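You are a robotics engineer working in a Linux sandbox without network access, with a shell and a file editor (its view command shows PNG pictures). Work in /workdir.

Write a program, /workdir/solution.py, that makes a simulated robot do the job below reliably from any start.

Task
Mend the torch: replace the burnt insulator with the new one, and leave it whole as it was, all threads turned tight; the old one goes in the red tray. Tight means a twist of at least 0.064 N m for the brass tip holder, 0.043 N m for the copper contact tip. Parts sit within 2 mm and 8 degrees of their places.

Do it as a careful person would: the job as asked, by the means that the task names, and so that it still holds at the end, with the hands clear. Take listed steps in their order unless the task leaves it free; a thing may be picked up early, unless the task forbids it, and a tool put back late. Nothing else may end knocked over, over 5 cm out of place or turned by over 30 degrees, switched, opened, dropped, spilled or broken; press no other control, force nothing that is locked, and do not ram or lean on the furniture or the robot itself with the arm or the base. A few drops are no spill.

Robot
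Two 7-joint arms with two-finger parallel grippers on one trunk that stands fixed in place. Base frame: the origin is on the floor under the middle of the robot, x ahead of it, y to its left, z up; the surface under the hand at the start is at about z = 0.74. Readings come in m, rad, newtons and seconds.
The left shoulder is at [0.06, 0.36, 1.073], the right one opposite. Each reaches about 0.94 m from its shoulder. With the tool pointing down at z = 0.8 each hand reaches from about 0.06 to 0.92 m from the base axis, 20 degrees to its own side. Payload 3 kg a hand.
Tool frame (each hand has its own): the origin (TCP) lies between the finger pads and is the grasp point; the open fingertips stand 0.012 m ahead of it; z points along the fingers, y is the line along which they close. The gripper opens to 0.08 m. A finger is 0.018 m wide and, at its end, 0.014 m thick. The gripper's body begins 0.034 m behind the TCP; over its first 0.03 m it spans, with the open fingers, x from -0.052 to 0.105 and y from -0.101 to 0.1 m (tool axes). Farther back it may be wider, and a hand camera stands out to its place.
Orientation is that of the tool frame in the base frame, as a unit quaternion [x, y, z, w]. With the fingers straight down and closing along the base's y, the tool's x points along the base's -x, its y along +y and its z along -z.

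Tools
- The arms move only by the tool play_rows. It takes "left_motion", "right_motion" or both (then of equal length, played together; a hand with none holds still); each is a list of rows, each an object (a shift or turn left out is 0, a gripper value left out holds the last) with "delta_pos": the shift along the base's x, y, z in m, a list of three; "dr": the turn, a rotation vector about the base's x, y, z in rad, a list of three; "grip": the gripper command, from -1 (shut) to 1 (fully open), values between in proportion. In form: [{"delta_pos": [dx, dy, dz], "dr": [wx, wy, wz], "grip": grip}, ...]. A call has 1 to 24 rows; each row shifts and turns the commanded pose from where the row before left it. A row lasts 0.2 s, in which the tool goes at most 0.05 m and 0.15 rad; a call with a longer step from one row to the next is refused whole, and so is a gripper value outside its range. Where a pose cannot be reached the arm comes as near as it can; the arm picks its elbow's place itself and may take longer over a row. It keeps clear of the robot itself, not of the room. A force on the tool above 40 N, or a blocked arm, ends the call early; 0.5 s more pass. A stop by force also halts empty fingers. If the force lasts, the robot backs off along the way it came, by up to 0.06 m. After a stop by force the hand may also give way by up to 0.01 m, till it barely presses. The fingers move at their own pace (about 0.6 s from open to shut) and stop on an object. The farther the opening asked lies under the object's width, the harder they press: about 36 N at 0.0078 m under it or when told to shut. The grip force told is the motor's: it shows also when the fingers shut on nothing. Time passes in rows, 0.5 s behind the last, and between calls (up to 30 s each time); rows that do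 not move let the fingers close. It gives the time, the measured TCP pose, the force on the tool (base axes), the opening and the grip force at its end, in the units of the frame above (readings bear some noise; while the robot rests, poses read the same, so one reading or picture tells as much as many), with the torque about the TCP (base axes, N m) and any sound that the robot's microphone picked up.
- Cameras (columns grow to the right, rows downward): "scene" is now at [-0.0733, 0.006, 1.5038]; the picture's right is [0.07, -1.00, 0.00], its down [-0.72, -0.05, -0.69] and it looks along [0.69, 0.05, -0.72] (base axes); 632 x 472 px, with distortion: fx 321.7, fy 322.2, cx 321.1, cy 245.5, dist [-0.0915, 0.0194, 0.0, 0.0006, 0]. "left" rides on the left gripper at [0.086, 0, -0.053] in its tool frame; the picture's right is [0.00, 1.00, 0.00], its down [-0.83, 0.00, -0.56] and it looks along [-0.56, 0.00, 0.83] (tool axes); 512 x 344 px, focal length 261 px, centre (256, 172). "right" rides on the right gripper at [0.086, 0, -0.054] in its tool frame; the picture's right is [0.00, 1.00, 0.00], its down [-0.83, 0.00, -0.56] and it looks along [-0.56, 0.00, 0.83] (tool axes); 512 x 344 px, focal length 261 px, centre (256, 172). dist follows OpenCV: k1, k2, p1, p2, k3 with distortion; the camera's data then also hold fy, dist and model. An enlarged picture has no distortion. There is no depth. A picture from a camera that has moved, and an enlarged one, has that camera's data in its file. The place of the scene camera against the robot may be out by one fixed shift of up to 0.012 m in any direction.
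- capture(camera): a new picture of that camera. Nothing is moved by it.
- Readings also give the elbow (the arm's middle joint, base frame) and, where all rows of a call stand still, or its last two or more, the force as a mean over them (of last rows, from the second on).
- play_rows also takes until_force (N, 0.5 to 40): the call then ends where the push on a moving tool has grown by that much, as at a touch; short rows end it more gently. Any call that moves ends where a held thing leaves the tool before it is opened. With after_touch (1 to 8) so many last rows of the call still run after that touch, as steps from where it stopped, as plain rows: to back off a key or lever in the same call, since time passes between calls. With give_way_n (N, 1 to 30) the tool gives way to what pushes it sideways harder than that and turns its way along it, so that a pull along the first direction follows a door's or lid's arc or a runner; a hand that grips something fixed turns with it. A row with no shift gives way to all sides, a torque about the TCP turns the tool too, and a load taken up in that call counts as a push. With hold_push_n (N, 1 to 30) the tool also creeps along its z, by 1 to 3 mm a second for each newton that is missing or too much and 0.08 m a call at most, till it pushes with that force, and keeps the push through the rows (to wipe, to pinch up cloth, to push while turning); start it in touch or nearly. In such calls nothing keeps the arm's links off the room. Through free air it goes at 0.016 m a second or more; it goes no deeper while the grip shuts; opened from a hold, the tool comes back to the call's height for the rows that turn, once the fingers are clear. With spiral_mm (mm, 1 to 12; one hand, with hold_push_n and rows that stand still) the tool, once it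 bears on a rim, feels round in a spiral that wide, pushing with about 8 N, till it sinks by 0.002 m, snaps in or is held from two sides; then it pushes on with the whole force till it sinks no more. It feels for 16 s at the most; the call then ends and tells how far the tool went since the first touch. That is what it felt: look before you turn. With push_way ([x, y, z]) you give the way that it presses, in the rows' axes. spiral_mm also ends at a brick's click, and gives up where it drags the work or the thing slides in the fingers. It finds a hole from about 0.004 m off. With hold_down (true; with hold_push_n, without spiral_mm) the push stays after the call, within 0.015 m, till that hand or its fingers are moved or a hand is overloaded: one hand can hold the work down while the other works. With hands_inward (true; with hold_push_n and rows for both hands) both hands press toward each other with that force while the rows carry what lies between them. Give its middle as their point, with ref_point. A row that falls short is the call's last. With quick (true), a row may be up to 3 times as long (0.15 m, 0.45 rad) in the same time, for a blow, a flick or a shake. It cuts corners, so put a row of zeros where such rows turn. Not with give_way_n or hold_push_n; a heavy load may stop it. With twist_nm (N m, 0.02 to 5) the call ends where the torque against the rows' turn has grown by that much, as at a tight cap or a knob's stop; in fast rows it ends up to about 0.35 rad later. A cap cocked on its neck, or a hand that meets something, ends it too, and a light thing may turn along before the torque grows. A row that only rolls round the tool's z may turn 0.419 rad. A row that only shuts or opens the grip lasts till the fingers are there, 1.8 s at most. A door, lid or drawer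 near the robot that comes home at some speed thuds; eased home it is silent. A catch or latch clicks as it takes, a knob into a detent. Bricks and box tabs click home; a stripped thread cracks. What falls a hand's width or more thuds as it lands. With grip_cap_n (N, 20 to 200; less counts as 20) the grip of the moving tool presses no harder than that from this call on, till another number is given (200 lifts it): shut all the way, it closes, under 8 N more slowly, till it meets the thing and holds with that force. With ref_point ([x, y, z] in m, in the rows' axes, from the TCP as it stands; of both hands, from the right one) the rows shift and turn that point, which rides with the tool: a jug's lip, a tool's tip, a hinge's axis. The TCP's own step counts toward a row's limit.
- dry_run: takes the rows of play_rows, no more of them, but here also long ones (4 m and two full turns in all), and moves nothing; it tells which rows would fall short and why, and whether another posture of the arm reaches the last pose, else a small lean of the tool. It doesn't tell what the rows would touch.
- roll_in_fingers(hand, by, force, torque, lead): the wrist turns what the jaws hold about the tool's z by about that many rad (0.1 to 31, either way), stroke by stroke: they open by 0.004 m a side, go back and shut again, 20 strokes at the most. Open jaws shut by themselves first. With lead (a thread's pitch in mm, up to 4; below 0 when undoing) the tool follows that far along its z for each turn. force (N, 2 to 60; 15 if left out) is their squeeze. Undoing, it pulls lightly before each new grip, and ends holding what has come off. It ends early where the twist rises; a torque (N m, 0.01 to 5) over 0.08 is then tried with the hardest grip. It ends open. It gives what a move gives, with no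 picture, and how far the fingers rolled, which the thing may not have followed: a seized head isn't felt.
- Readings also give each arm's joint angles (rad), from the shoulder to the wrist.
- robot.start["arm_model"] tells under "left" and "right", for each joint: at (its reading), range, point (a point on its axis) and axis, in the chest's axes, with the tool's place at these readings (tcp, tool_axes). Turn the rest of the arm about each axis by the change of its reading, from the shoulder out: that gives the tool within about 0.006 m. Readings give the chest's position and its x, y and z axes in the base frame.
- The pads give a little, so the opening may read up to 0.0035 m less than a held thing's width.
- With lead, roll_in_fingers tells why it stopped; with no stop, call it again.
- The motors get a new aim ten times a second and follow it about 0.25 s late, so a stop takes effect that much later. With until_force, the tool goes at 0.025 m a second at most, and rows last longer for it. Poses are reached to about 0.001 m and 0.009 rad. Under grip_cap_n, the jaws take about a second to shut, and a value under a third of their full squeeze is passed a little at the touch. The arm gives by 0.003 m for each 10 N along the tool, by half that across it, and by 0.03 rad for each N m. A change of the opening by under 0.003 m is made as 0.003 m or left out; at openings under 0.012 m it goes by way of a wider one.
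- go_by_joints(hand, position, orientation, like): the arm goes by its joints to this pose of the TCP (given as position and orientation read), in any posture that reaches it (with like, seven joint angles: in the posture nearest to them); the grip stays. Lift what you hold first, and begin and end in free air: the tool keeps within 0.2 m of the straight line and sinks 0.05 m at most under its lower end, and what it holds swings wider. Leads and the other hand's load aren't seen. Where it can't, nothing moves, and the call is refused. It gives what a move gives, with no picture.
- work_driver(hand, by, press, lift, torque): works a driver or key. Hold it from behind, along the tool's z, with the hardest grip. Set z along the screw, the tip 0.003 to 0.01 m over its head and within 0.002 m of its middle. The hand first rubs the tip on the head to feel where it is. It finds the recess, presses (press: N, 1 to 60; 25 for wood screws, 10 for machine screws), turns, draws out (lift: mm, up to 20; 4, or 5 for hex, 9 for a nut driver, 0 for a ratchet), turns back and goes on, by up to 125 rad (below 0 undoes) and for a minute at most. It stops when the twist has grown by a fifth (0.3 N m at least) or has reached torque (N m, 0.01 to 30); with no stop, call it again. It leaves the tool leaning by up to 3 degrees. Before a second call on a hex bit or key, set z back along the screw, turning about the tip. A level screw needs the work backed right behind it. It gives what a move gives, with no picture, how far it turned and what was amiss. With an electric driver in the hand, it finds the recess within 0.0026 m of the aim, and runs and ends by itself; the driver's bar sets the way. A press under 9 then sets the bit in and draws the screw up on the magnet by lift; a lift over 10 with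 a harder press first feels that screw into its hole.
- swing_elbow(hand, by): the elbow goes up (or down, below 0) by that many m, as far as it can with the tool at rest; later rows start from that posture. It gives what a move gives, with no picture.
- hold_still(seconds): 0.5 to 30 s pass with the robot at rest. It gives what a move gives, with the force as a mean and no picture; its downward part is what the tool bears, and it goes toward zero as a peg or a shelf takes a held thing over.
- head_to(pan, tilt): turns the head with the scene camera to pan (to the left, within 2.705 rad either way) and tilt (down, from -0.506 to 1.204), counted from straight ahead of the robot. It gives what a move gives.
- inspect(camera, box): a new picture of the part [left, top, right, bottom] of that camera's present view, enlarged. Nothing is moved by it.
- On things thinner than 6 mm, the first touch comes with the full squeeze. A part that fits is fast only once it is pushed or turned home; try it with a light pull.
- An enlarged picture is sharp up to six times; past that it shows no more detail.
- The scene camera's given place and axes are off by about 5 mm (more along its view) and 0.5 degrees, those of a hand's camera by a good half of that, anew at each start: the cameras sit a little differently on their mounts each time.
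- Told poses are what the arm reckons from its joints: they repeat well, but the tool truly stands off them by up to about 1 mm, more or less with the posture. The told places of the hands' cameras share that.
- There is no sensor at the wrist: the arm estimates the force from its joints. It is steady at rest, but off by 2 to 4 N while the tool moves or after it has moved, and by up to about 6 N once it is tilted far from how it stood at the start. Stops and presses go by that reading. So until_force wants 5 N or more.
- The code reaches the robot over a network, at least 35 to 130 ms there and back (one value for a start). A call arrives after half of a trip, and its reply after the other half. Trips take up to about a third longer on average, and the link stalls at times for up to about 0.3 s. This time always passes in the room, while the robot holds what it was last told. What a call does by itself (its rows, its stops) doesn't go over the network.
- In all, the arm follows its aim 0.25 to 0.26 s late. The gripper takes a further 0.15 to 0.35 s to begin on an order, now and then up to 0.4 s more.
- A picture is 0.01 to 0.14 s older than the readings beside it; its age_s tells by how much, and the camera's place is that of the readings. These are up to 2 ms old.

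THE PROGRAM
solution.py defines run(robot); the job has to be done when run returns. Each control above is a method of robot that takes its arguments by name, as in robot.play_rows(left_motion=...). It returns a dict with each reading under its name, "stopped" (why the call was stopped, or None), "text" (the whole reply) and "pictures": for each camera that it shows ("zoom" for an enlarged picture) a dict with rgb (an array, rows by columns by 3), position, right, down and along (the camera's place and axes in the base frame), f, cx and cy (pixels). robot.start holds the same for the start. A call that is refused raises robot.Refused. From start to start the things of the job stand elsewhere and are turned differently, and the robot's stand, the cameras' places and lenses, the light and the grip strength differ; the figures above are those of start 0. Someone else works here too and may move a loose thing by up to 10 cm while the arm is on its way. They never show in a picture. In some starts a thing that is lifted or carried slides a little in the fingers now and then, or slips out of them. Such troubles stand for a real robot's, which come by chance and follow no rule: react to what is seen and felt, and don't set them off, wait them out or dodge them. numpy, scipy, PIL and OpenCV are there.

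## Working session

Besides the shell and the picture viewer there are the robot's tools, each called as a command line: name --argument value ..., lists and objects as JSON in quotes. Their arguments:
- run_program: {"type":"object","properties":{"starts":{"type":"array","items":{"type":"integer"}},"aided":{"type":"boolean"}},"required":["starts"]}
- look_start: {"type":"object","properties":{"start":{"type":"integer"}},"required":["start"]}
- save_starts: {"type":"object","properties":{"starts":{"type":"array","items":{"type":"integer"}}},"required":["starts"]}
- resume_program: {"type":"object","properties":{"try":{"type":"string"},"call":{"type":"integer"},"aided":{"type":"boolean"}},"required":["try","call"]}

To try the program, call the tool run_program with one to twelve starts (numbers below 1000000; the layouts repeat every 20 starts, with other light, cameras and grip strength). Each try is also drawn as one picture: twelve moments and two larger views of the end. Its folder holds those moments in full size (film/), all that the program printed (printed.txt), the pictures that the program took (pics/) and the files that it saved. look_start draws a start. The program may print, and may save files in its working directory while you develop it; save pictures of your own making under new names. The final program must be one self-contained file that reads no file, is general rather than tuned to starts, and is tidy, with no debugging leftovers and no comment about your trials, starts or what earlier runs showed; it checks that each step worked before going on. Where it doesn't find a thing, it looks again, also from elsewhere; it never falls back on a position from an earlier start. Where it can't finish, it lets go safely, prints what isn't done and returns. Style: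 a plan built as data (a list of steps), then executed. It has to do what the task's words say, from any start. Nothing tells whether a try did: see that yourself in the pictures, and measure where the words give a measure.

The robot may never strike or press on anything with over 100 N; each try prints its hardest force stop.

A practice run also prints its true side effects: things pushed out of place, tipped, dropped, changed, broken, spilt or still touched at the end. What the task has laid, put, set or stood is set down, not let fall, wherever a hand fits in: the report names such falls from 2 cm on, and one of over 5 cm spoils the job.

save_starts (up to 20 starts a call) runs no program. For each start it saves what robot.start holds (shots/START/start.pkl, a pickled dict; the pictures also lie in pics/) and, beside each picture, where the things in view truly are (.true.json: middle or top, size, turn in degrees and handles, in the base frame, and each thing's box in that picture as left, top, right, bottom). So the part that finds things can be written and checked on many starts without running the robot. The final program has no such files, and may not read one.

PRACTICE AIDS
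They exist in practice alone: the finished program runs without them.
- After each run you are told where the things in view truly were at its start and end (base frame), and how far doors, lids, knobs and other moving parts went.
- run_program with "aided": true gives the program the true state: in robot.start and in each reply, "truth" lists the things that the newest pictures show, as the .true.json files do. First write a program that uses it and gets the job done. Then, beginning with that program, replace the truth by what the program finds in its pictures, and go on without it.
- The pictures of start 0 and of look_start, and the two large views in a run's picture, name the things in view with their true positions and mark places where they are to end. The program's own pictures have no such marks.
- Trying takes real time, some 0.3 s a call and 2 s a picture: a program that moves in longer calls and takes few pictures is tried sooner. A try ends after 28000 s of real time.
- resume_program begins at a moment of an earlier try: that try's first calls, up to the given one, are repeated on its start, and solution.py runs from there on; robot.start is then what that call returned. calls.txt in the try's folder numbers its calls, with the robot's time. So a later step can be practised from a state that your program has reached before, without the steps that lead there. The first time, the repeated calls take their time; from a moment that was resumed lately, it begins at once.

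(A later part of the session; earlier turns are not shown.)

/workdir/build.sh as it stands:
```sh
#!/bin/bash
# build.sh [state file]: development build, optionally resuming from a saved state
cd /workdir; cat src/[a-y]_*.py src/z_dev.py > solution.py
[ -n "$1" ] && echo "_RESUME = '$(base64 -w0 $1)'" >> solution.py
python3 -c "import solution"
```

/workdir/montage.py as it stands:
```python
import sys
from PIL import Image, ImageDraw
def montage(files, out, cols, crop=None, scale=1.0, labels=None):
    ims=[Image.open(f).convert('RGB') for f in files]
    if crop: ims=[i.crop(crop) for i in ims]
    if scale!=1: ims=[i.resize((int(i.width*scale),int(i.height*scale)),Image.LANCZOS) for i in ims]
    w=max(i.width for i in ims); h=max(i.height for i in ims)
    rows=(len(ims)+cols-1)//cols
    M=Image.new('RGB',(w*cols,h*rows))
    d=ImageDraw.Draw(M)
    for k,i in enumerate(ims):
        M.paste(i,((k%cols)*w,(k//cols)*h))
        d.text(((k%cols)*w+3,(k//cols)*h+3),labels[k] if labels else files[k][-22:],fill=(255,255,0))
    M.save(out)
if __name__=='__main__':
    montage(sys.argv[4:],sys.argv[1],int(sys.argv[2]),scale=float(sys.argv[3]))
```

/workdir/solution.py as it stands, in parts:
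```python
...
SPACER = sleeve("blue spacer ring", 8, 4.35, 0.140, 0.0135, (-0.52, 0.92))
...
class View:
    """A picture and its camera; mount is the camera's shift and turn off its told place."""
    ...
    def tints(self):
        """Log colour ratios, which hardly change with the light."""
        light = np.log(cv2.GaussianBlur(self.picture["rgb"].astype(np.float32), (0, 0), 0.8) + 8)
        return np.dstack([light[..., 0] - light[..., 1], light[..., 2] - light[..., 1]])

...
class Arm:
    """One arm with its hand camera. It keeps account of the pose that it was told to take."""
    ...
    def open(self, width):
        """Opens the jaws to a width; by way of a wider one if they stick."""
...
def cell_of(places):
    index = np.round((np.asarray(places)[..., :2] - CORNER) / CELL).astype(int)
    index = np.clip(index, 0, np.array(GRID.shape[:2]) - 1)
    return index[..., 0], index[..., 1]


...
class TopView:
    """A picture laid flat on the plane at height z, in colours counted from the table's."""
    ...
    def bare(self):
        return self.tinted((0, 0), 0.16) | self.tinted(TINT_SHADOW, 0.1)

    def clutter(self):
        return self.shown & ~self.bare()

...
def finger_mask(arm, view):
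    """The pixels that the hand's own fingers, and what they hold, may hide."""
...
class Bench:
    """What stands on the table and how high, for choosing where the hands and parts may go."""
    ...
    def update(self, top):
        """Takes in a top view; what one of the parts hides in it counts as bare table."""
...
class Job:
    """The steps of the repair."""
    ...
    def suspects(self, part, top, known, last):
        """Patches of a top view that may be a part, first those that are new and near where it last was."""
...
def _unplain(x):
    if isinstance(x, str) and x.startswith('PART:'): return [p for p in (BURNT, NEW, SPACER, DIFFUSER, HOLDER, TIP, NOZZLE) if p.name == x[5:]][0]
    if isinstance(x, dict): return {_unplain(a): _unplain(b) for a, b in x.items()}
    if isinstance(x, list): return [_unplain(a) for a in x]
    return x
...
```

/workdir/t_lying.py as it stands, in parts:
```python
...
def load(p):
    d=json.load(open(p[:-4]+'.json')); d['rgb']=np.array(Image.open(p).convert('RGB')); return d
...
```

```bash
cd /workdir && sed -n 380,740p src/e_job.py
```

```text
        self.set_down(arm, part, middle_of_tray)

    def put_in_block(self, arm, part):
        """Stands the contact tip in a hole of the block, after a touch that tells how it sits in the jaws."""
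        self.survey_over(arm, self.block)
        hole = self.block
        _, yaw, tilt = self.resting_pose(arm, part, [hole])
        for above, reach in ((0.06, 0.025), (0.02, 0.003)):
            self.travel(arm, hole + UP * (part.grip + above), yaw)
            view = arm.look(hole, reach + 0.02)
            hole, match = fit_circles(view, hole, (3.7 * MM,), (AHEAD, LEFT), reach)
            note("hole", None, hole, match=match, view=view)
            if match < 0.4:
                raise Setback("the holes in the wooden block are not to be seen")
        self.touch_down(arm, part, self.block, yaw, tilt)
        arm.offset = arm.attitude.T @ (at_height(arm.foot, hole[2]) - arm.position)
        arm.move(arm.aim + UP * 0.003, rest=1)
        if not arm.lean:
            arm.offset = self.in_hand(arm, part, arm.offset, AHEAD, 0.008)
        if not self.insert(arm, part, hole, 1.0 * MM):
            raise Setback(f"the {part.name} does not go into the block")
        arm.feel_down(arm.aim - UP * TIP_SHANK)
        self.leave(arm, part, hole[2] - TIP_SHANK)

    def put_aside(self, arm, part):
        if part is BURNT and not arm.lean:
            self.put_in_tray(arm, part)
        elif part is TIP and arm is self.left and abs(arm.lean) < STEEP_TILT:
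            self.put_in_block(arm, part)
        else:
            self.put_on_table(arm, part)

    # ------------------------------------------------------------ on the torch

    def in_hand(self, arm, part, offset, way, reach):
        """Where the held part's foot appears in the tool frame, within reach of a guess along one way."""
        axes = arm.attitude
        foot = arm.position + axes @ offset
        view = arm.look(foot + UP * part.height / 2, 0.018 + 0.7 * part.height)
        found, match = fit_part(view, part, foot, (axes @ way, axes @ LEFT), (reach, 0.0012), axes @ FINGERS_DOWN)
        note("in hand", part, found, match=match, view=view, moved=axes.T @ (found - foot))
        return axes.T @ (found - arm.position)

    def check_grip(self, arm, part):
        """Makes sure that a part has not slid in the jaws, and measures where they have centred it."""
        apparent = self.in_hand(arm, part, arm.apparent, UP, 0.003 + 0.35 * part.grip)
        if abs(apparent[2] - arm.apparent[2]) > 0.0012 + 0.015 * part.grip:
            raise Setback(f"the {part.name} has slid in the fingers")
        arm.offset[1] = apparent[1]

    def insert(self, arm, part, entry, play):
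        """Probes lightly with the held part's foot round entry; tells whether it has sunk past that height."""
        for nudge in NUDGES:
            arm.line_up(entry + nudge * 1.2 * play + UP * 0.0015, 0.45 * play)
            arm.move(arm.aim - UP * 0.0045, step=0.001, rest=1)
            note("probe", part, arm.foot, moved=arm.foot - entry, force=arm.force)
            if arm.foot[2] < entry[2] - 0.0016:
                return True
            arm.move(arm.aim + UP * 0.005)
        return False

    def stroke_from(self, arm, spin, way):
        """The first and last yaw of the longest stroke with the jaws on a hexagon's flats."""
        low, high = arm.yaw_range(arm.axis)
        yaws = spin + np.arange(-6, 6) * 60 * DEG
        yaws = yaws[(yaws > low) & (yaws < high)]
        return (yaws[0], yaws[-1])[::way]

    def grip_on_torch(self, arm, part, way):
        """Grips a part on the torch, a threaded one so that it can be turned that way (1 undoes)."""
        self.travel(arm, arm.axis + UP * TRAVEL, 0.0)
        arm.open(gape(part))
        foot, view = self.sight_on_torch(arm, part, self.way_in(part))
        if foot is None:
            foot = arm.axis + UP * part.seat    # hard to see, or gone: the jaws will tell
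        if part.pitch:
            first, _ = self.stroke_from(arm, fit_spin(view, part, foot), way)
            arm.roll(first - arm.yaw)
        arm.go(at_height(foot, arm.aim[2]))
        self.close_in(arm, part, foot)

    def regrip(self, arm, part, yaw, height):
        """Takes a new grip on a part that its thread holds with its foot at that height."""
        foot = at_height(arm.axis, height)
        arm.open(gape(part))
        arm.roll(yaw - arm.yaw)
        arm.go(foot + UP * part.grip, within=0.0006)
        arm.shut_on(part, foot)

    def is_free(self, arm):
        """Tells by a light pull whether the held part is off its thread."""
        start = arm.position[2]
        arm.move(at_height(arm.aim, start + 0.003), rest=2)
        rise = arm.position[2] - start
        note("pull", arm.held, arm.position, rise=rise, force=arm.force)
        if rise < 0.0017:
            arm.move(at_height(arm.aim, start))
        return rise >= 0.0017

    def unscrew(self, arm, part):
        first, last = self.stroke_from(arm, arm.yaw, 1)
        height = arm.foot[2]
        while height < arm.axis[2] + part.seat + 2 * THREAD_TURNS * part.pitch:
            arm.roll(last - first)
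            height += part.pitch * (last - first) / (2 * math.pi)
            if self.is_free(arm):
                return
            self.regrip(arm, part, first, height)
        raise Trouble(f"the {part.name} does not come undone")

    def start_thread(self, arm, part):
        """Sets the held part on its thread and turns it until that has bitten."""
        start = arm.axis + UP * (part.seat + THREAD_TURNS * part.pitch)
        first, last = self.stroke_from(arm, arm.yaw, -1)
        for nudge in NUDGES[:3]:
            arm.rise(start[2] + part.grip + 0.008)
            arm.roll(first - arm.yaw)
            arm.line_up(start + nudge * 0.7 * MM + UP * 0.003, 0.3 * MM)
            arm.feel_down(arm.aim - UP * 0.007, step=0.001)
            note("touch", part, arm.foot, moved=arm.foot - start, force=arm.force)
            arm.move(arm.aim - UP * 0.001)
            arm.roll(last - first)
            if not self.is_free(arm):
                return start[2] - part.pitch * (first - last) / (2 * math.pi)
        raise Setback(f"the thread of the {part.name} does not bite")

    def screw_down(self, arm, part, height):
        """Turns a part whose thread has bitten, from that height on, until the jaws give on it."""
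        first, last = self.stroke_from(arm, arm.yaw, -1)
        seat = arm.axis[2] + part.seat
        while height > seat - THREAD_TURNS * part.pitch:
            self.regrip(arm, part, first, max(height, seat))
            height -= part.pitch * (first - last) / (2 * math.pi)
            if height > seat + 0.2 * part.pitch:
                arm.roll(last - first)
            elif (self.jaws_ride_up if part is TIP else self.pads_slip)(arm, part, last):
                return
        raise Trouble(f"the {part.name} does not come tight")

    def jaws_ride_up(self, arm, part, last):
        """One stroke; tells whether it ended where the hexagon stood still and pried the jaws apart."""
        opening = arm.opening
        while arm.yaw > last + 0.01:
            arm.roll(-15 * DEG)
            opening = min(opening, arm.opening)
            if arm.opening > opening + 0.0006:
                note("ride", part, arm.foot, opening=arm.opening - opening, yaw=arm.yaw / DEG)
                return True
        return False

    def pads_slip(self, arm, part, last):
        """One stroke; tells whether the hexagon stood still under the pads in the last of it."""
        spins = []
        for angle in (last + 30 * DEG - arm.yaw, -30 * DEG):
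            arm.roll(angle)
            foot, view = self.sight(arm, part, arm.axis + UP * part.seat, (UP,), 0.002)
            if foot is None:
                return False
            spins.append(fit_spin(view, part, foot))
        note("spins", part, foot, spins=np.array(spins) / DEG)
        return abs(off_by(spins[1] - spins[0], 60 * DEG)) < 10 * DEG

    def slide_home(self, arm, part):
        """Lowers the held part down the torch, easing it past where it catches."""
        seat = arm.axis[2] + part.seat
        for _ in range(3):
            arm.feel_down(arm.aim - UP * (arm.foot[2] - seat + 0.003), 7.0, 0.002)
            note("down", part, arm.foot, short=arm.foot[2] - seat, force=arm.force)
            if arm.foot[2] < seat + (0.016 if part is NOZZLE else 0.003):
                return
            if not self.insert(arm, part, at_height(arm.axis, arm.foot[2]), 0.4 * MM):
                return

    def snap_home(self, arm, part):
        """Pushes the held nozzle into its seat, harder each time until it is heard to snap."""
        arm.snapped = False
        for force in (22.0, 29.0, 35.0):
            goal = arm.aim - UP * (arm.foot[2] - arm.axis[2] - part.seat + 0.014)
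            arm.move(goal, step=0.0015, until_force=max(5.0, force - arm.force[2]))
            note("push", part, arm.foot, short=arm.foot[2] - arm.axis[2] - part.seat, force=arm.force)
            if arm.snapped:
                break
        arm.move(at_height(arm.aim, arm.position[2]))

    def way_in(self, part):
        """How far over its seat a part can rest on the torch."""
        return min(self.bench.top_of_torch(part) - part.seat, 0.027)

    # ------------------------------------------------------------ the steps

    def find_torch(self):
        """Finds the torch and calibrates each hand on it."""
        stand, foot = self.sight_torch()
        mouth = foot + UP * NOZZLE.height
        for arm in self.arms:
            self.park_hands()
            arm.calibrate(mouth)
            mouth = arm.axis + UP * MOUTH
            arm.tint = arm.look().table_tint()
        self.bench = Bench(self.left.axis, heading_of(stand - foot[:2]))

    def map_bench(self):
        """Makes sure, before anything is taken apart, that the things the job needs are there."""
        for top in self.surveys():
            wood = top.tinted(TINT_BLOCK, 0.2) & disc(self.bench.axis, 0.3) & ~self.bench.walls
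            for area, middle, mask in blobs(opened(grown(wood, CELL), 0.012))[:1]:
                if area > 0.001:
                    self.block = top.view.behind(at_height(middle, top.z), self.bench.level + BLOCK_TOP)
                    self.bench.block = mask
        if self.block is None or not self.bench.tray.any():
            raise Trouble("the wooden block or the red tray is not to be seen")
        self.search(NEW)

    def take_off(self, part):
        """Takes a part off the torch and puts it aside."""
        if part in self.bench.stack:
            arm = self.right if part is BURNT else self.left
            self.grip_on_torch(arm, part, 1)
            if part.pitch:
                self.unscrew(arm, part)
            clear = at_height(arm.aim, arm.axis[2] + self.bench.top_of_torch(part) + part.grip + 0.014)
            if arm.move(clear, step=0.004):
                raise Trouble(f"the {part.name} does not come off")
            self.bench.stack.remove(part)
            self.put_aside(arm, part)
        else:
            self.put_aside(self.pick_up(part), part)

    def put_on(self, part):
        """Puts a part on the torch and makes it fast."""
        if part in self.bench.stack:
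            arm = self.left
            self.grip_on_torch(arm, part, -1)
            height = arm.foot[2]
            if part.pitch and self.is_free(arm):
                height = self.start_thread(arm, part)
        else:
            arm = self.pick_up(part)
            entry = arm.axis + UP * self.bench.top_of_torch(part)
            self.travel(arm, entry + UP * (part.grip + 0.015), arm.yaw)
            self.check_grip(arm, part)
            if part.pitch:
                height = self.start_thread(arm, part)
            else:
                if part is NOZZLE:
                    entry = arm.axis + UP * (DIFFUSER.seat + DIFFUSER.height)
                    arm.feel_down(entry + UP * (part.grip + 0.006), step=0.004)
                if not self.insert(arm, part, entry, 0.4 * MM):
                    raise Setback(f"the {part.name} does not go onto the torch")
            self.bench.stack.append(part)
        if part.pitch:
            self.screw_down(arm, part, height)
        else:
            self.slide_home(arm, part)
            if part is NOZZLE:
                self.snap_home(arm, part)
        self.let_go(arm, part)
        if not self.is_seated(arm, part):
            raise Setback(f"the {part.name} is not in its seat")

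    def check_tray(self, part):
        """Makes sure that a part lies in the red tray, and puts it there if it does not."""
        foot, _ = self.bench.places.pop(part, (None, None))
        if foot is None or not self.identify(part, foot + UP, foot):
            self.search(part)
        self.glance(self.working_arm())
        if not self.bench.in_tray(self.bench.places[part][0]):
            self.put_in_tray(self.pick_up(part), part)
            self.check_tray(part)

    # ------------------------------------------------------------ when things go wrong

    def recover(self, part=None):
        """Frees the hand after a setback and finds out whether the part is on the torch."""
        arm = self.working_arm()
        if arm.held:
            self.free_hand(arm)
        elif part:
            arm.open(gape(part))
            self.bench.places.pop(part, None)
            if apart(arm.position, arm.axis) < 0.03:
                self.feel_for(arm, part)
        else:
            self.park_hands()

    def feel_for(self, arm, part):
        """Finds out with the jaws whether a part is on the torch."""
        if part not in self.bench.stack:
            self.bench.stack.append(part)
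        try:
            self.grip_on_torch(arm, part, 1)
        except Setback:
            self.bench.stack.remove(part)
        self.let_go(arm, part)

    def free_hand(self, arm):
        if arm.held in self.bench.stack:
            self.let_go(arm, arm.held)
        elif arm.held:
            self.put_aside(arm, arm.held)

    def carry_out(self, step, parts):
        """Does one step of the plan, anew after each setback."""
        for attempt in range(ATTEMPTS):
            try:
                if attempt:
                    self.recover(*parts)
                return step(self, *parts)
            except Setback as setback:
                print(f"Trying again: {setback}.")
                note("SLIP", None, None, why=str(setback))
        raise Trouble("too many setbacks")

    def withdraw(self):
        """Sets down what a hand still holds and takes both hands away, as far as that can be done."""
        arm = self.working_arm()
        for action in (lambda: self.free_hand(arm), self.park_hands):
            try:
                action()
            except (Trouble, arm.robot.Refused) as trouble:
                print(f"While withdrawing: {trouble}.")


PLAN = (
    ("clear the view", Job.park_hands, ()),
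    ("find the torch", Job.find_torch, ()),
    ("map the bench", Job.map_bench, ()),
    ("pull off the nozzle", Job.take_off, (NOZZLE,)),
    ("unscrew the contact tip", Job.take_off, (TIP,)),
    ("lift off the diffuser", Job.take_off, (DIFFUSER,)),
    ("unscrew the tip holder", Job.take_off, (HOLDER,)),
    ("lift off the spacer", Job.take_off, (SPACER,)),
    ("put the burnt insulator in the tray", Job.take_off, (BURNT,)),
    ("fit the new insulator", Job.put_on, (NEW,)),
    ("fit the spacer", Job.put_on, (SPACER,)),
    ("screw the tip holder tight", Job.put_on, (HOLDER,)),
    ("fit the diffuser", Job.put_on, (DIFFUSER,)),
    ("screw the contact tip tight", Job.put_on, (TIP,)),
    ("push the nozzle on", Job.put_on, (NOZZLE,)),
    ("check the tray", Job.check_tray, (BURNT,)),
    ("take the hands away", Job.park_hands, ()),
)


def run(robot):
    job = Job(robot)
    for number, (title, step, parts) in enumerate(PLAN):
        try:
            note("step", None, None, title=title, job=job)
            job.carry_out(step, parts)
        except (Trouble, robot.Refused) as trouble:
            print(f"Stopped: {trouble}. Not done:", "; ".join(title for title, _, _ in PLAN[number:]))
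            job.withdraw()
            return
    print("The torch is mended.")
```

```bash
cd /workdir && cat src/z_dev.py; cat sub.py; cat t_lying.py | head -60; ls; ls runs | tail -15; nproc
```

```text
# ================= development tail =================
import pickle as _pk, time as _tm
from PIL import Image as _Im, ImageDraw as _Dr
np.set_printoptions(precision=2, suppress=True, linewidth=200)
def _log(*a):
    with open('log.txt', 'a') as f: print(*a, file=f)
class _Spy:
    def __init__(s, robot): s._r = robot; s.truth = {}; s.n = 0; s.t = 0; s.take(robot.start)
    def take(s, r):
        for t in r.get('truth') or []: s.truth[t['name']] = t
        s.fresh = [t['name'] for t in r.get('truth') or []]
        s.t = r.get('time_s', s.t)
    def __getattr__(s, k):
        a = getattr(s._r, k)
        if k in ('start', 'Refused') or not callable(a): return a
        def f(**kw):
            r = a(**kw); s.n += 1; s.take(r)
            if 'left_position' in r:
                with open('joints.txt', 'a') as fj: print(s.n, k, *r['left_position'], *r['left_joint angles'], *r['left_elbow'], *r['right_position'], *r['right_joint angles'], *r['right_elbow'], file=fj)
            for line in r['text'].split('\n'):
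                if 'heard' in line: _log(f'   [{s.n}] {line[:100]}')
            if r.get('stopped') and 'until_force' not in kw: _log(f'   [{s.n}] STOP', str(r['stopped'])[:140])
            return r
        return f
_S = {}
_KEY = {'burnt': 'burnt', 'new i': 'new ins', 'blue ': 'spacer', 'white': 'diffuser', 'brass': 'holder', 'coppe': 'contact tip', 'silve': 'nozzle'}
def note(what, part, place, view=None, job=None, axis=UP, **k):
    spy = _S['spy']
    if job is not None:
        _S['job'] = job
        _log(f"== [{spy.n}] t={spy.t} {k['title']}")
        if job.bench is not None:
            st = {a: {x: y for x, y in vars(getattr(job, a)).items() if x not in ('robot', 'readings', 'lens')} for a in ('left', 'right')}
            st['job'] = {x: y for x, y in vars(job).items() if x not in ('head', 'left', 'right', 'arms', 'bench')}
            st['bench'] = dict(vars(job.bench)); st['title'] = k['title']; st['n'] = spy.n
            import zlib; open(f'state_{spy.n:04d}.pkl', 'wb').write(zlib.compress(_pk.dumps(_plain(st))))
            h = job.bench.heights()
            im = np.dstack([np.where(job.bench.tray, 255, np.minimum(h * 1500, 255)), np.where(h > 0, 80 + np.minimum(h * 800, 175), 0), job.bench.walls * 160]).astype(np.uint8)
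            _Im.fromarray(im[::-1, ::-1]).save(f'map_{spy.n:04d}.png')
        return
    s = f"[{spy.n}] {what} {part.name.split()[-1][:6] if part else ''}"
    if place is not None: s += ' @' + str(np.round(np.array(place) * 1e3, 1))
    if part is not None and view is not None:
        for n in spy.fresh:
            if _KEY[part.name[:5]] in n and 'centre' in spy.truth[n]:
                t = spy.truth[n]
                s += f" err={np.round((place + axis * part.height / 2 - t['centre']) * 1e3, 1)} tilt={t['tilt']} yaw={t['yaw']}"
    for a, b in k.items():
        if a in ('moved', 'short', 'rise', 'opening'): b = np.array(b) * 1e3
        s += f' {a}={b if isinstance(b, str) else np.round(b, 2)}'
    _log(' '.join(s.split()))
def _plain(x):
    if isinstance(x, Part): return 'PART:' + x.name
    if isinstance(x, dict): return {_plain(a): _plain(b) for a, b in x.items()}
    if isinstance(x, list): return [_plain(a) for a in x]
    return x
def _unplain(x):
    if isinstance(x, str) and x.startswith('PART:'): return [p for p in (BURNT, NEW, SPACER, DIFFUSER, HOLDER, TIP, NOZZLE) if p.name == x[5:]][0]
    if isinstance(x, dict): return {_unplain(a): _unplain(b) for a, b in x.items()}
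    if isinstance(x, list): return [_unplain(a) for a in x]
    return x
_RESUME = None
_EXP = None
def _extra(arm):
    return [x[:260] for x in arm.readings['text'].split('\n') if not x.startswith(('time_s', 'left_', 'right_', 'chest', 'head pan')) and 'joints allow' not in x]
def _true(job, *names):
    job.left.look(); return [(t['name'][:10], t['centre'], t['yaw'], t['tilt']) for n, t in _S['spy'].truth.items() if any(k in n for k in names) and 'centre' in t]
def _dropper(parts, seed=0):
    """dev only: drops each of these parts once instead of putting it aside"""
    todo = list(parts); plain = Job.put_aside
    def put_aside(job, arm, part):
        if part not in todo: return plain(job, arm, part)
        todo.remove(part)
        rng = np.random.default_rng(seed + int(arm.axis[1] * 1e5) % 1000 + len(todo))
        spot = arm.axis + [-0.15, (0.33 if part is NOZZLE else 0.12) if arm is job.left else 0.05, 0] + rng.uniform(-0.02, 0.02, 3)
        if part.either_way_up or part is HOLDER:
            yaw, tilt, h = rng.uniform(-100, -60) * DEG * arm.sign, 80 * DEG, 0.26
        else:
            yaw, tilt, h = rng.uniform(-200, 40) * DEG, 22 * DEG, 0.25
        job.travel(arm, at_height(spot, arm.axis[2] + 0.33), yaw)
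        arm.go(at_height(spot, arm.axis[2] + h), yaw, tilt)
        arm.play([{'grip': 0.2}] + [STILL] * 6); arm.held = None
        arm.go(at_height(spot, arm.axis[2] + 0.3), 0.0, 0.0)
        _log('DROPPED', _true(job, _KEY[part.name[:5]]))
        raise Setback('dropped on purpose')
    Job.put_aside = put_aside
_run = run
def run(robot):
    global PLAN
    t0 = _tm.time()
    _S['spy'] = spy = _Spy(robot)
    if _RESUME:
        import base64, zlib
        st = _unplain(_pk.loads(zlib.decompress(base64.b64decode(_RESUME))))
        start = dict(robot.hold_still(seconds=0.5)); start['pictures'] = {c: robot.capture(camera=c)['pictures'][c] for c in ('scene', 'left', 'right')}
        spy.start = start; spy.n = st['n'] + 4
        init = Job.__init__
        def resumed(self, r):
            init(self, r)
            for a in ('left', 'right'): vars(getattr(self, a)).update(st[a])
            if 'stack' in st['job']: st['bench']['stack'] = st['job'].pop('stack')
            if 'standing' in st['bench']: st['bench']['places'] = {p: (f, UPRIGHT) for p, f in st['bench'].pop('standing').items()}
            vars(self).update(st['job'])
            self.bench = Bench(st['bench']['axis'], st['bench']['heading']); vars(self.bench).update(st['bench'])
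        Job.__init__ = resumed
        PLAN = PLAN[[p[0] for p in PLAN].index(st['title']):]
        if _EXP: PLAN = (('experiment', _EXP, ()),)
    try:
        _run(spy)
    finally:
        print('calls', spy.n, 'time', spy.t, 'real', round(_tm.time() - t0))
def sub(path, *pairs):
    path='/workdir/src/'+path
    s=open(path).read()
    for a,b in pairs:
        assert s.count(a)==1,(path,a,s.count(a))
        s=s.replace(a,b)
    open(path,'w').write(s)
import sys, time, json, numpy as np, cv2
from PIL import Image
import solution as S
from solution import *
def load(p):
    d=json.load(open(p[:-4]+'.json')); d['rgb']=np.array(Image.open(p).convert('RGB')); return d
def overlay(view, part, foot, att, spin, out):
    pts,_=outline(part, foot, att, view.eye, spin)
    im=cv2.resize(view.picture['rgb'],None,fx=2,fy=2)
    for u,v in view.pixel(pts): cv2.circle(im,(int(u*2+0.5),int(v*2+0.5)),1,(0,255,255),-1)
    Image.fromarray(im).save(out)
if __name__=='__main__':
    v=View(load('runs/031_start15/pics/298_zoom.png'))
    t=time.time(); foot,att,m=fit_lying(v,TIP,np.array([0.528,0.236,0.7468]),0.022,0,np.pi); print(foot,att[:,2],m,time.time()-t)
    overlay(v,TIP,foot,att,30*DEG,'pics/m.png')
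build.sh
devlib.py
geo.py
last.sh
mk.sh
montage.py
mounts.pkl
old
pics
runs
shots
solution.py
src
start0
sub.py
t1.py
t2.py
t3.py
t4.py
t5.py
t6.py
t_lying.py
vis0.py
025_start12
025_start13
025_start8
025_start9
026_start11
027_start11
028_start11
029_start11
030_start11
031_start14
031_start15
031_start19
032_start14
032_start15
032_start19
2
```

```bash
cd /workdir && ls runs/032_start19 | head -40; sed -n '/lift off the spacer/,$p' runs/032_start19/log.txt | cut -c1-220 | head -80
```

```text
calls.txt
film
film.png
joints.txt
log.txt
map_0054.png
map_0064.png
map_0180.png
map_0354.png
map_0440.png
map_0613.png
pics
printed.txt
solution.py
state_0054.pkl
state_0064.pkl
state_0180.pkl
state_0354.pkl
state_0440.pkl
state_0613.pkl
== [613] t=940.7 lift off the spacer
[618] sight ring @[650.5 -30.3 880.6] err=[ 0.5 -0.3 0.6] tilt=0 yaw=-90.0 match=0.23 tint=0.18 moved=[ 0. 0. -7.26]
   [628] heard: thud
DROPPED [('blue space', [0.63, -0.177, 0.753], 125.0, 90)]
[630] SLIP why=dropped on purpose
[635] sight ring @[563.1 -35.3 740.9] err=[-66.9 141.7 -8.1] tilt=90 yaw=125.0 match=0.6 tint=1.41 moved=[-2. 5.11 0. ]
[636] lying ring @[556.3 -36. 749.9] err=[-69.7 141.3 -3.1] tilt=90 yaw=125.0 match=0.29 tint=1.33 heading=4.5
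[641] SLIP why=the left arm does not reach [ 0.76 -0.08 1.03]
[648] sight ring @[685.1 -57.6 740.9] err=[ 55.1 119.4 -8.1] tilt=90 yaw=125.0 match=0.21 tint=0.29 moved=[-7.44 -9.52 0. ]
[649] lying ring @[693.3 -39.5 749.9] err=[ 63.1 141.4 -3.1] tilt=90 yaw=125.0 match=0.39 tint=1.06 heading=93.0
[651] sight ring @[752.1 -2.9 740.9] err=[122.1 174.1 -8.1] tilt=90 yaw=125.0 match=0.09 tint=0.44 moved=[ 8.02 -2.87 0. ]
[652] lying ring @[734. 13.6 749.9] err=[104.2 186.6 -3.1] tilt=90 yaw=125.0 match=0.32 tint=1.08 heading=-88.5
[654] sight ring @[686.4 -2.7 740.9] err=[ 56.4 174.3 -8.1] tilt=90 yaw=125.0 match=0.2 tint=0.36 moved=[-17.61 -4.68 0. ]
[655] lying ring @[710.4 -7.4 749.9] err=[ 79.8 165.7 -3.1] tilt=90 yaw=125.0 match=0.3 tint=0.42 heading=-99.0
[657] sight ring @[692. 350.1 740.9] err=[ 62. 527.1 -8.1] tilt=90 yaw=125.0 match=0.36 tint=0.04 moved=[-5.97 -6.92 0. ]
[659] room ring @[692. 350.1 754.4] room=-12.8 pose=[-60. 0.]
[663] sight ring @[687.7 347.4 740.9] match=0.2 tint=0.95 moved=[-4.25 -2.71 0. ]
[663] SLIP why=the blue spacer ring is no longer where it stood
[669] sight ring @[692.2 350.1 740.9] match=0.33 tint=0.03 moved=[ 3.01 -3.38 0. ]
[670] lying ring @[700. 347.1 749.9] match=0.45 tint=0.03 heading=-21.0
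[672] room ring @[710.8 343. 754.4] room=-6.4 pose=[-21. 0.]
[676] lying ring @[697.9 347.3 749.9] match=0.42 tint=0.02 heading=-25.5
[683] SLIP why=the blue spacer ring has left the left hand
[689] sight ring @[672.1 363. 740.9] match=0.33 tint=0.04 moved=[ 1.08 -5.45 0. ]
[690] lying ring @[680.4 360.9 749.9] match=0.45 tint=0.03 heading=-15.0
[692] room ring @[691.5 357.9 754.4] room=-6.1 pose=[-15. 0.]
[696] lying ring @[670.4 363.8 749.9] match=0.44 tint=1.05 heading=-7.5
[696] SLIP why=the blue spacer ring is no longer where it was
[702] sight ring @[672.4 362.7 740.9] match=0.37 tint=0.05 moved=[-13.49 10.35 0. ]
[704] room ring @[672.4 362.7 754.4] room=-15.3 pose=[15. 0.]
[708] sight ring @[676.2 356.6 740.9] match=0.14 tint=0.96 moved=[ 3.8 -6.18 0. ]
[708] SLIP why=the blue spacer ring is no longer where it stood
[714] sight ring @[672.1 362.9 740.9] match=0.32 tint=0.04 moved=[ 4.04 -0.93 0. ]
[715] lying ring @[672.3 353.3 749.9] match=0.45 tint=0.04 heading=-99.0
[717] room ring @[670.5 341.9 754.4] room=-10.8 pose=[-99. 0.]
[721] lying ring @[673.5 365.9 749.9] match=0.45 tint=1.16 heading=-96.0
[721] SLIP why=the blue spacer ring is no longer where it was
[727] sight ring @[672.2 363. 740.9] match=0.33 tint=0.04 moved=[-2.15 11.92 0. ]
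[728] lying ring @[680.4 360.7 749.9] match=0.45 tint=0.03 heading=-15.0
[730] room ring @[691.5 357.8 754.4] room=-6.1 pose=[-15. 0.]
[734] lying ring @[670.6 363.7 749.9] match=0.43 tint=1.06 heading=-10.5
[734] SLIP why=the blue spacer ring is no longer where it was
```

```bash
cd /workdir && cat runs/032_start19/printed.txt | cut -c1-200; grep -h -E "sight|lying" runs/032_start1*/log.txt | grep -E "ring|insul" | cut -c1-200 | head -50
```

```text
Trying again: dropped on purpose.
Trying again: dropped on purpose.
Trying again: dropped on purpose.
Trying again: dropped on purpose.
Trying again: dropped on purpose.
Trying again: the left arm does not reach [ 0.76 -0.08  1.03].
Trying again: the blue spacer ring is no longer where it stood.
Trying again: the blue spacer ring has left the left hand.
Trying again: the blue spacer ring is no longer where it was.
Trying again: the blue spacer ring is no longer where it stood.
Trying again: the blue spacer ring is no longer where it was.
Trying again: the blue spacer ring is no longer where it was.
Stopped: too many setbacks. Not done: lift off the spacer; put the burnt insulator in the tray
calls 736 time 1109.0 real 789
[68] sight insula @[607.4 154.3 740.5] err=[-0.6 0.3 0.5] tilt=0 yaw=102.0 match=0.63 tint=0.01 moved=[-0.12 -0.01 0. ]
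[63] sight insula @[413.3 125.7 741. ] err=[-0.7 0.7 1. ] tilt=0 yaw=38.0 match=0.64 tint=0.1 moved=[-1. 0.22 0. ]
[64] sight insula @[562.5 -35.4 740.9] err=[ 0.5 -0.4 0.9] tilt=0 yaw=-152.0 match=0.64 tint=0.04 moved=[-0.05 0.64 0. ]
[618] sight ring @[650.5 -30.3 880.6] err=[ 0.5 -0.3 0.6] tilt=0 yaw=-90.0 match=0.23 tint=0.18 moved=[ 0. 0. -7.26]
[635] sight ring @[563.1 -35.3 740.9] err=[-66.9 141.7 -8.1] tilt=90 yaw=125.0 match=0.6 tint=1.41 moved=[-2. 5.11 0. ]
[636] lying ring @[556.3 -36. 749.9] err=[-69.7 141.3 -3.1] tilt=90 yaw=125.0 match=0.29 tint=1.33 heading=4.5
[648] sight ring @[685.1 -57.6 740.9] err=[ 55.1 119.4 -8.1] tilt=90 yaw=125.0 match=0.21 tint=0.29 moved=[-7.44 -9.52 0. ]
[649] lying ring @[693.3 -39.5 749.9] err=[ 63.1 141.4 -3.1] tilt=90 yaw=125.0 match=0.39 tint=1.06 heading=93.0
[651] sight ring @[752.1 -2.9 740.9] err=[122.1 174.1 -8.1] tilt=90 yaw=125.0 match=0.09 tint=0.44 moved=[ 8.02 -2.87 0. ]
[652] lying ring @[734. 13.6 749.9] err=[104.2 186.6 -3.1] tilt=90 yaw=125.0 match=0.32 tint=1.08 heading=-88.5
[654] sight ring @[686.4 -2.7 740.9] err=[ 56.4 174.3 -8.1] tilt=90 yaw=125.0 match=0.2 tint=0.36 moved=[-17.61 -4.68 0. ]
[655] lying ring @[710.4 -7.4 749.9] err=[ 79.8 165.7 -3.1] tilt=90 yaw=125.0 match=0.3 tint=0.42 heading=-99.0
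[657] sight ring @[692. 350.1 740.9] err=[ 62. 527.1 -8.1] tilt=90 yaw=125.0 match=0.36 tint=0.04 moved=[-5.97 -6.92 0. ]
[663] sight ring @[687.7 347.4 740.9] match=0.2 tint=0.95 moved=[-4.25 -2.71 0. ]
[669] sight ring @[692.2 350.1 740.9] match=0.33 tint=0.03 moved=[ 3.01 -3.38 0. ]
[670] lying ring @[700. 347.1 749.9] match=0.45 tint=0.03 heading=-21.0
[676] lying ring @[697.9 347.3 749.9] match=0.42 tint=0.02 heading=-25.5
[689] sight ring @[672.1 363. 740.9] match=0.33 tint=0.04 moved=[ 1.08 -5.45 0. ]
[690] lying ring @[680.4 360.9 749.9] match=0.45 tint=0.03 heading=-15.0
[696] lying ring @[670.4 363.8 749.9] match=0.44 tint=1.05 heading=-7.5
[702] sight ring @[672.4 362.7 740.9] match=0.37 tint=0.05 moved=[-13.49 10.35 0. ]
[708] sight ring @[676.2 356.6 740.9] match=0.14 tint=0.96 moved=[ 3.8 -6.18 0. ]
[714] sight ring @[672.1 362.9 740.9] match=0.32 tint=0.04 moved=[ 4.04 -0.93 0. ]
[715] lying ring @[672.3 353.3 749.9] match=0.45 tint=0.04 heading=-99.0
[721] lying ring @[673.5 365.9 749.9] match=0.45 tint=1.16 heading=-96.0
[727] sight ring @[672.2 363. 740.9] match=0.33 tint=0.04 moved=[-2.15 11.92 0. ]
[728] lying ring @[680.4 360.7 749.9] match=0.45 tint=0.03 heading=-15.0
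[734] lying ring @[670.6 363.7 749.9] match=0.43 tint=1.06 heading=-10.5
```

```bash
cd /workdir && ls runs/032_start19/pics | awk -F_ '$1>=628 && $1<=660' | tr '\n' ' '; python3 montage.py pics/m.png 2 1.0 $(ls runs/032_start19/pics/63[0-9]_left.png runs/032_start19/pics/64[0-9]_left.png runs/032_start19/pics/6[34][0-9]_right.png 2>/dev/null) runs/032_start19/pics/657_zoom.png runs/032_start19/pics/670_zoom.png
```

```text
638_zoom.json 638_zoom.png 640_left.json 640_left.png 645_zoom.json 645_zoom.png 648_zoom.json 648_zoom.png 651_zoom.json 651_zoom.png 657_left.json 657_left.png Traceback (most recent call last):
  File "/workdir/montage.py", line 16, in <module>
    montage(sys.argv[4:],sys.argv[1],int(sys.argv[2]),scale=float(sys.argv[3]))
    ~~~~~~~^^^^^^^^^^^^^^^^^^^^^^^^^^^^^^^^^^^^^^^^^^^^^^^^^^^^^^^^^^^^^^^^^^^^
  File "/workdir/montage.py", line 4, in montage
    ims=[Image.open(f).convert('RGB') for f in files]
         ~~~~~~~~~~^^^
    fp = builtins.open(filename, "rb")
FileNotFoundError: [Errno 2] No such file or directory: 'runs/032_start19/pics/657_zoom.png'
```

View /workdir/pics/m.png

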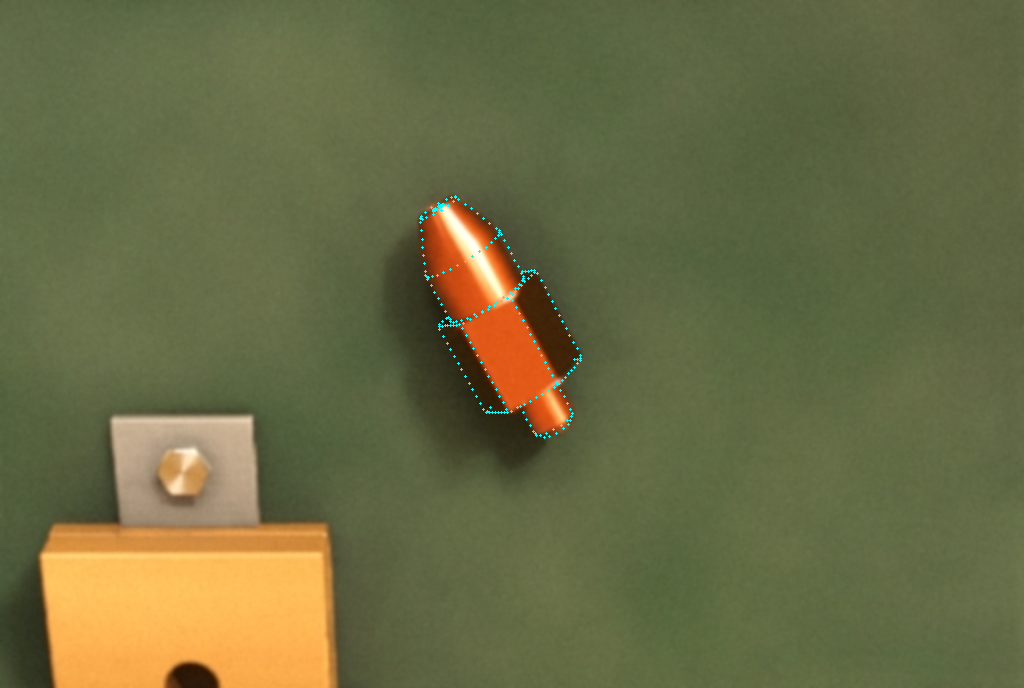

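```bash
cd /workdir && ls runs/032_start19/pics | grep png | tr '\n' ' ' | cut -c1-2500; sed -n 625,660p runs/032_start19/calls.txt | cut -c1-140
```

```text
000_left.png 000_right.png 000_scene.png 003_scene.png 004_zoom.png 006_zoom.png 009_zoom.png 011_zoom.png 014_zoom.png 016_zoom.png 018_zoom.png 020_zoom.png 023_zoom.png 025_zoom.png 028_zoom.png 030_zoom.png 033_left.png 038_zoom.png 040_zoom.png 043_zoom.png 045_zoom.png 048_zoom.png 050_zoom.png 052_zoom.png 055_zoom.png 057_zoom.png 060_zoom.png 062_zoom.png 065_right.png 067_right.png 072_left.png 074_left.png 076_zoom.png 081_zoom.png 099_left.png 103_left.png 105_zoom.png 106_zoom.png 109_left.png 113_zoom.png 127_left.png 140_zoom.png 142_left.png 148_zoom.png 159_left.png 178_zoom.png 180_left.png 184_zoom.png 189_zoom.png 194_zoom.png 200_left.png 210_zoom.png 215_zoom.png 298_left.png 301_left.png 303_zoom.png 304_zoom.png 306_left.png 311_zoom.png 322_left.png 326_zoom.png 328_zoom.png 354_zoom.png 356_left.png 361_zoom.png 364_zoom.png 369_zoom.png 375_left.png 377_zoom.png 379_zoom.png 387_zoom.png 396_zoom.png 401_zoom.png 418_left.png 421_left.png 423_zoom.png 424_zoom.png 427_left.png 432_zoom.png 445_left.png 459_zoom.png 461_left.png 466_zoom.png 469_zoom.png 473_zoom.png 478_left.png 486_zoom.png 492_zoom.png 564_left.png 568_left.png 572_zoom.png 573_zoom.png 575_right.png 579_zoom.png 588_right.png 603_zoom.png 607_left.png 612_zoom.png 623_left.png 638_zoom.png 640_left.png 645_zoom.png 648_zoom.png 651_zoom.png 657_left.png 666_zoom.png 671_zoom.png 684_left.png 687_left.png 689_zoom.png 690_zoom.png 700_left.png 702_zoom.png 703_zoom.png 705_zoom.png 706_zoom.png 708_zoom.png 709_zoom.png 711_zoom.png 713_left.png 718_zoom.png 722_left.png 724_zoom.png 725_zoom.png 727_left.png 731_zoom.png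 742_left.png 744_zoom.png 745_zoom.png 747_left.png 751_zoom.png 755_left.png 757_zoom.png 759_left.png 764_zoom.png 768_left.png 770_zoom.png 771_zoom.png 773_left.png 777_zoom.png 781_left.png 783_zoom.png 784_zoom.png 786_left.png 790_zoom.png 
625 957.2 s play_rows
626 959.9 s play_rows
627 962.9 s play_rows
628 965.3 s play_rows
629 970.2 s play_rows
630 970.3 s capture
631 971.5 s play_rows
632 973.0 s play_rows
633 973.1 s capture
634 975.3 s play_rows
635 975.4 s inspect
636 975.6 s inspect
637 980.0 s play_rows
638 981.7 s play_rows
639 982.5 s play_rows
640 983.3 s play_rows
641 984.1 s play_rows
642 984.9 s play_rows
643 985.6 s play_rows
644 987.5 s play_rows
645 988.5 s play_rows
646 988.5 s capture
647 990.3 s play_rows
648 990.3 s inspect
649 990.5 s inspect
650 993.8 s play_rows
651 993.9 s inspect
652 994.1 s inspect
653 997.0 s play_rows
654 997.1 s inspect
655 997.3 s inspect
656 1002.0 s play_rows
657 1002.0 s inspect
658 1003.1 s play_rows
659 1003.2 s capture
660 1004.1 s play_rows
```

```bash
cd /workdir && P=runs/032_start19/pics; python3 montage.py pics/m.png 3 1.0 $P/684_left.png $P/687_left.png $P/700_left.png $P/689_zoom.png $P/711_zoom.png $P/725_zoom.png $P/713_left.png $P/718_zoom.png $P/731_zoom.png
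```

```text
(no output)
```

View /workdir/pics/m.png

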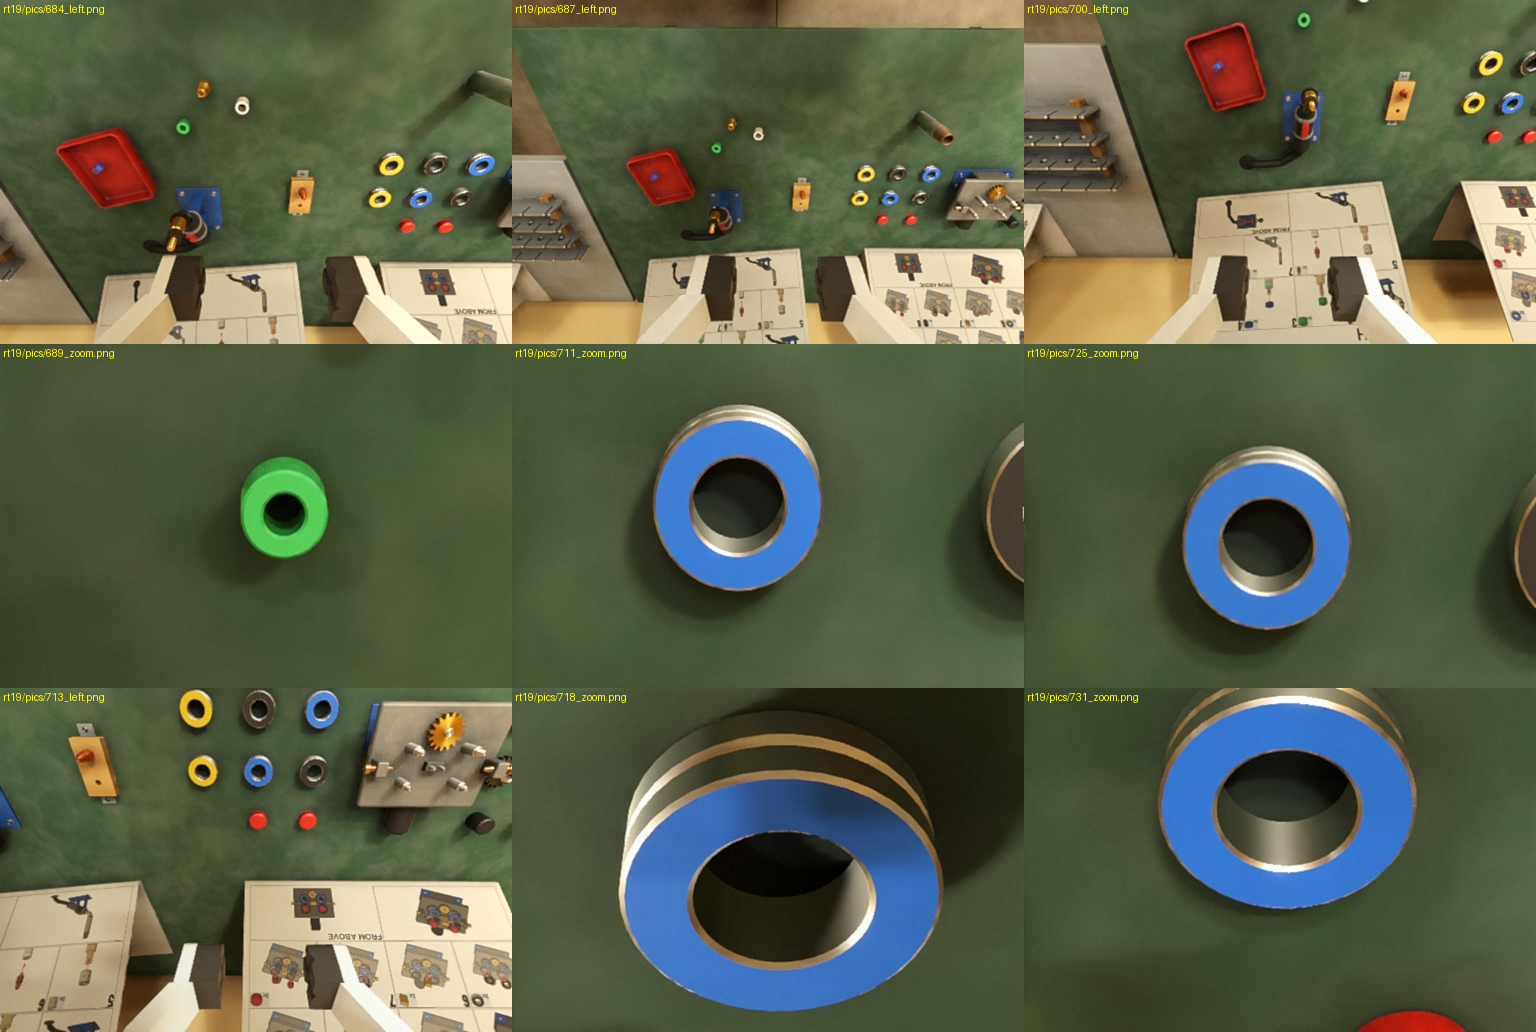

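```bash
cd /workdir && cat > t_search.py <<'EOF'
import sys, zlib, pickle, json, types, numpy as np, cv2
from PIL import Image
import solution as S
from solution import *
from t_lying import load
def state(path):
    st = S._unplain(pickle.loads(zlib.decompress(open(path,'rb').read())))
    job = Job.__new__(Job)
    arms=[]
    for a in ('left','right'):
        arm = Arm.__new__(Arm); vars(arm).update(st[a]); arm.readings={a+'_opening':0.032}; arms.append(arm)
    job.left, job.right = job.arms = arms
    vars(job).update(st['job'])
    job.bench = Bench(st['bench']['axis'], st['bench']['heading']); vars(job.bench).update(st['bench'])
    return job
def top_of(job, arm, pic):
    view = View(load(pic), arm.mount)
    top = TopView(view, arm.axis[2] + 0.004, arm.tint, finger_mask(arm, view))
    job.bench.update(top)
    return top
def show(masks, out):
    im=np.dstack([m*255 for m in masks]).astype(np.uint8)[::-1,::-1]
    Image.fromarray(cv2.resize(im,None,fx=2,fy=2,interpolation=cv2.INTER_NEAREST)).save(out)
if __name__=='__main__':
    job=state('runs/032_start19/state_0613.pkl')
    known=job.bench.clutter & ~job.bench.tray
    top=top_of(job, job.left,'runs/032_start19/pics/687_left.png')
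    print(job.suspects(SPACER, top, known, np.array([0.5,0.09,1])))
    part=SPACER
    tinted = top.tinted(part.tint, 0.15 + 0.3 * np.linalg.norm(part.tint)) & ~top.bare()
    show([top.clutter()&~job.bench.tray, known, tinted],'pics/m.png')
    c=cell_of([0.63,-0.177]); print(top.tints[c[0]-6:c[0]+8,c[1]-7:c[1]+5,0].round(1)); print(top.tints[c[0]-6:c[0]+8,c[1]-7:c[1]+5,1].round(1))
EOF
./build.sh && python3 t_search.py
```

```text
[array([ 0.57, -0.04,  0.74]), array([ 0.76, -0.08,  0.74]), array([ 0.64, -0.18,  0.74]), array([0.7 , 0.35, 0.74]), array([0.63, 0.42, 0.74])]
[[ 1.5  1.5  1.5  1.5  1.5  1.5  1.5  1.4  1.4  1.5  1.5  1.5]
 [ 1.5  1.5  1.5  1.5  1.4  1.4  1.4  1.4  1.4  1.4  1.5  1.5]
 [ 1.5  1.5  1.5  1.4  1.4  1.3  1.3  1.2  1.3  1.4  1.5  1.5]
 [ 1.5  1.5  1.4  1.4  1.3  1.2  1.1  1.1  1.1  1.3  1.4  1.5]
 [ 1.5  1.4  1.3  1.2  1.   0.9  0.8  0.8  1.   1.2  1.4  1.5]
 [ 1.4  1.3  1.1  0.9  0.7  0.5  0.5  0.6  0.8  1.1  1.3  1.5]
 [ 1.3  1.1  0.8  0.6  0.3  0.2  0.2  0.4  0.7  1.   1.3  1.5]
 [ 1.2  0.9  0.5  0.3  0.1  0.   0.1  0.4  0.7  1.1  1.3  1.5]
 [ 0.9  0.6  0.2  0.1 -0.   0.   0.2  0.5  0.8  1.2  1.4  1.5]
 [ 0.7  0.4  0.1 -0.   0.   0.1  0.3  0.7  1.   1.3  1.5  1.5]
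 [ 0.6  0.3  0.1  0.1  0.2  0.3  0.6  0.9  1.2  1.4  1.5  1.5]
 [ 0.5  0.3  0.2  0.2  0.4  0.6  0.9  1.2  1.4  1.6  1.6  1.6]
 [ 0.6  0.5  0.4  0.5  0.7  0.9  1.2  1.4  1.5  1.6  1.6  1.6]
 [ 0.8  0.7  0.7  0.8  1.   1.2  1.4  1.5  1.6  1.6  1.6  1.6]]
[[ 0.   0.   0.   0.   0.1  0.1  0.2  0.2  0.2  0.1  0.1  0. ]
 [ 0.   0.1  0.1  0.1  0.2  0.3  0.4  0.4  0.4  0.3  0.2  0.1]
 [ 0.1  0.1  0.2  0.3  0.4  0.5  0.6  0.6  0.6  0.5  0.3  0.1]
 [ 0.1  0.2  0.3  0.5  0.6  0.8  0.8  0.8  0.8  0.6  0.4  0.2]
 [ 0.2  0.3  0.5  0.7  0.8  0.9  1.   1.   0.9  0.7  0.5  0.3]
 [ 0.3  0.5  0.7  0.8  0.9  1.   1.   1.   0.9  0.8  0.6  0.3]
 [ 0.6  0.7  0.9  0.9  1.   1.   1.   1.   1.   0.8  0.6  0.3]
 [ 0.8  0.9  0.9  0.9  1.   1.   1.   1.   0.9  0.8  0.6  0.3]
 [ 0.9  1.   1.   0.9  0.9  0.9  0.9  0.9  0.9  0.7  0.4  0.2]
 [ 0.9  1.   1.   0.9  0.9  0.9  0.9  0.9  0.8  0.6  0.3  0.1]
 [ 1.   1.   1.   0.9  0.9  0.9  0.9  0.8  0.6  0.4  0.2  0. ]
 [ 1.   1.   1.   0.9  0.9  0.9  0.8  0.7  0.4  0.2  0.  -0. ]
 [ 0.9  0.9  0.9  0.9  0.8  0.8  0.6  0.5  0.2  0.  -0.1 -0.1]
 [ 0.8  0.9  0.9  0.8  0.7  0.6  0.4  0.2  0.1 -0.  -0.1 -0.1]]
```

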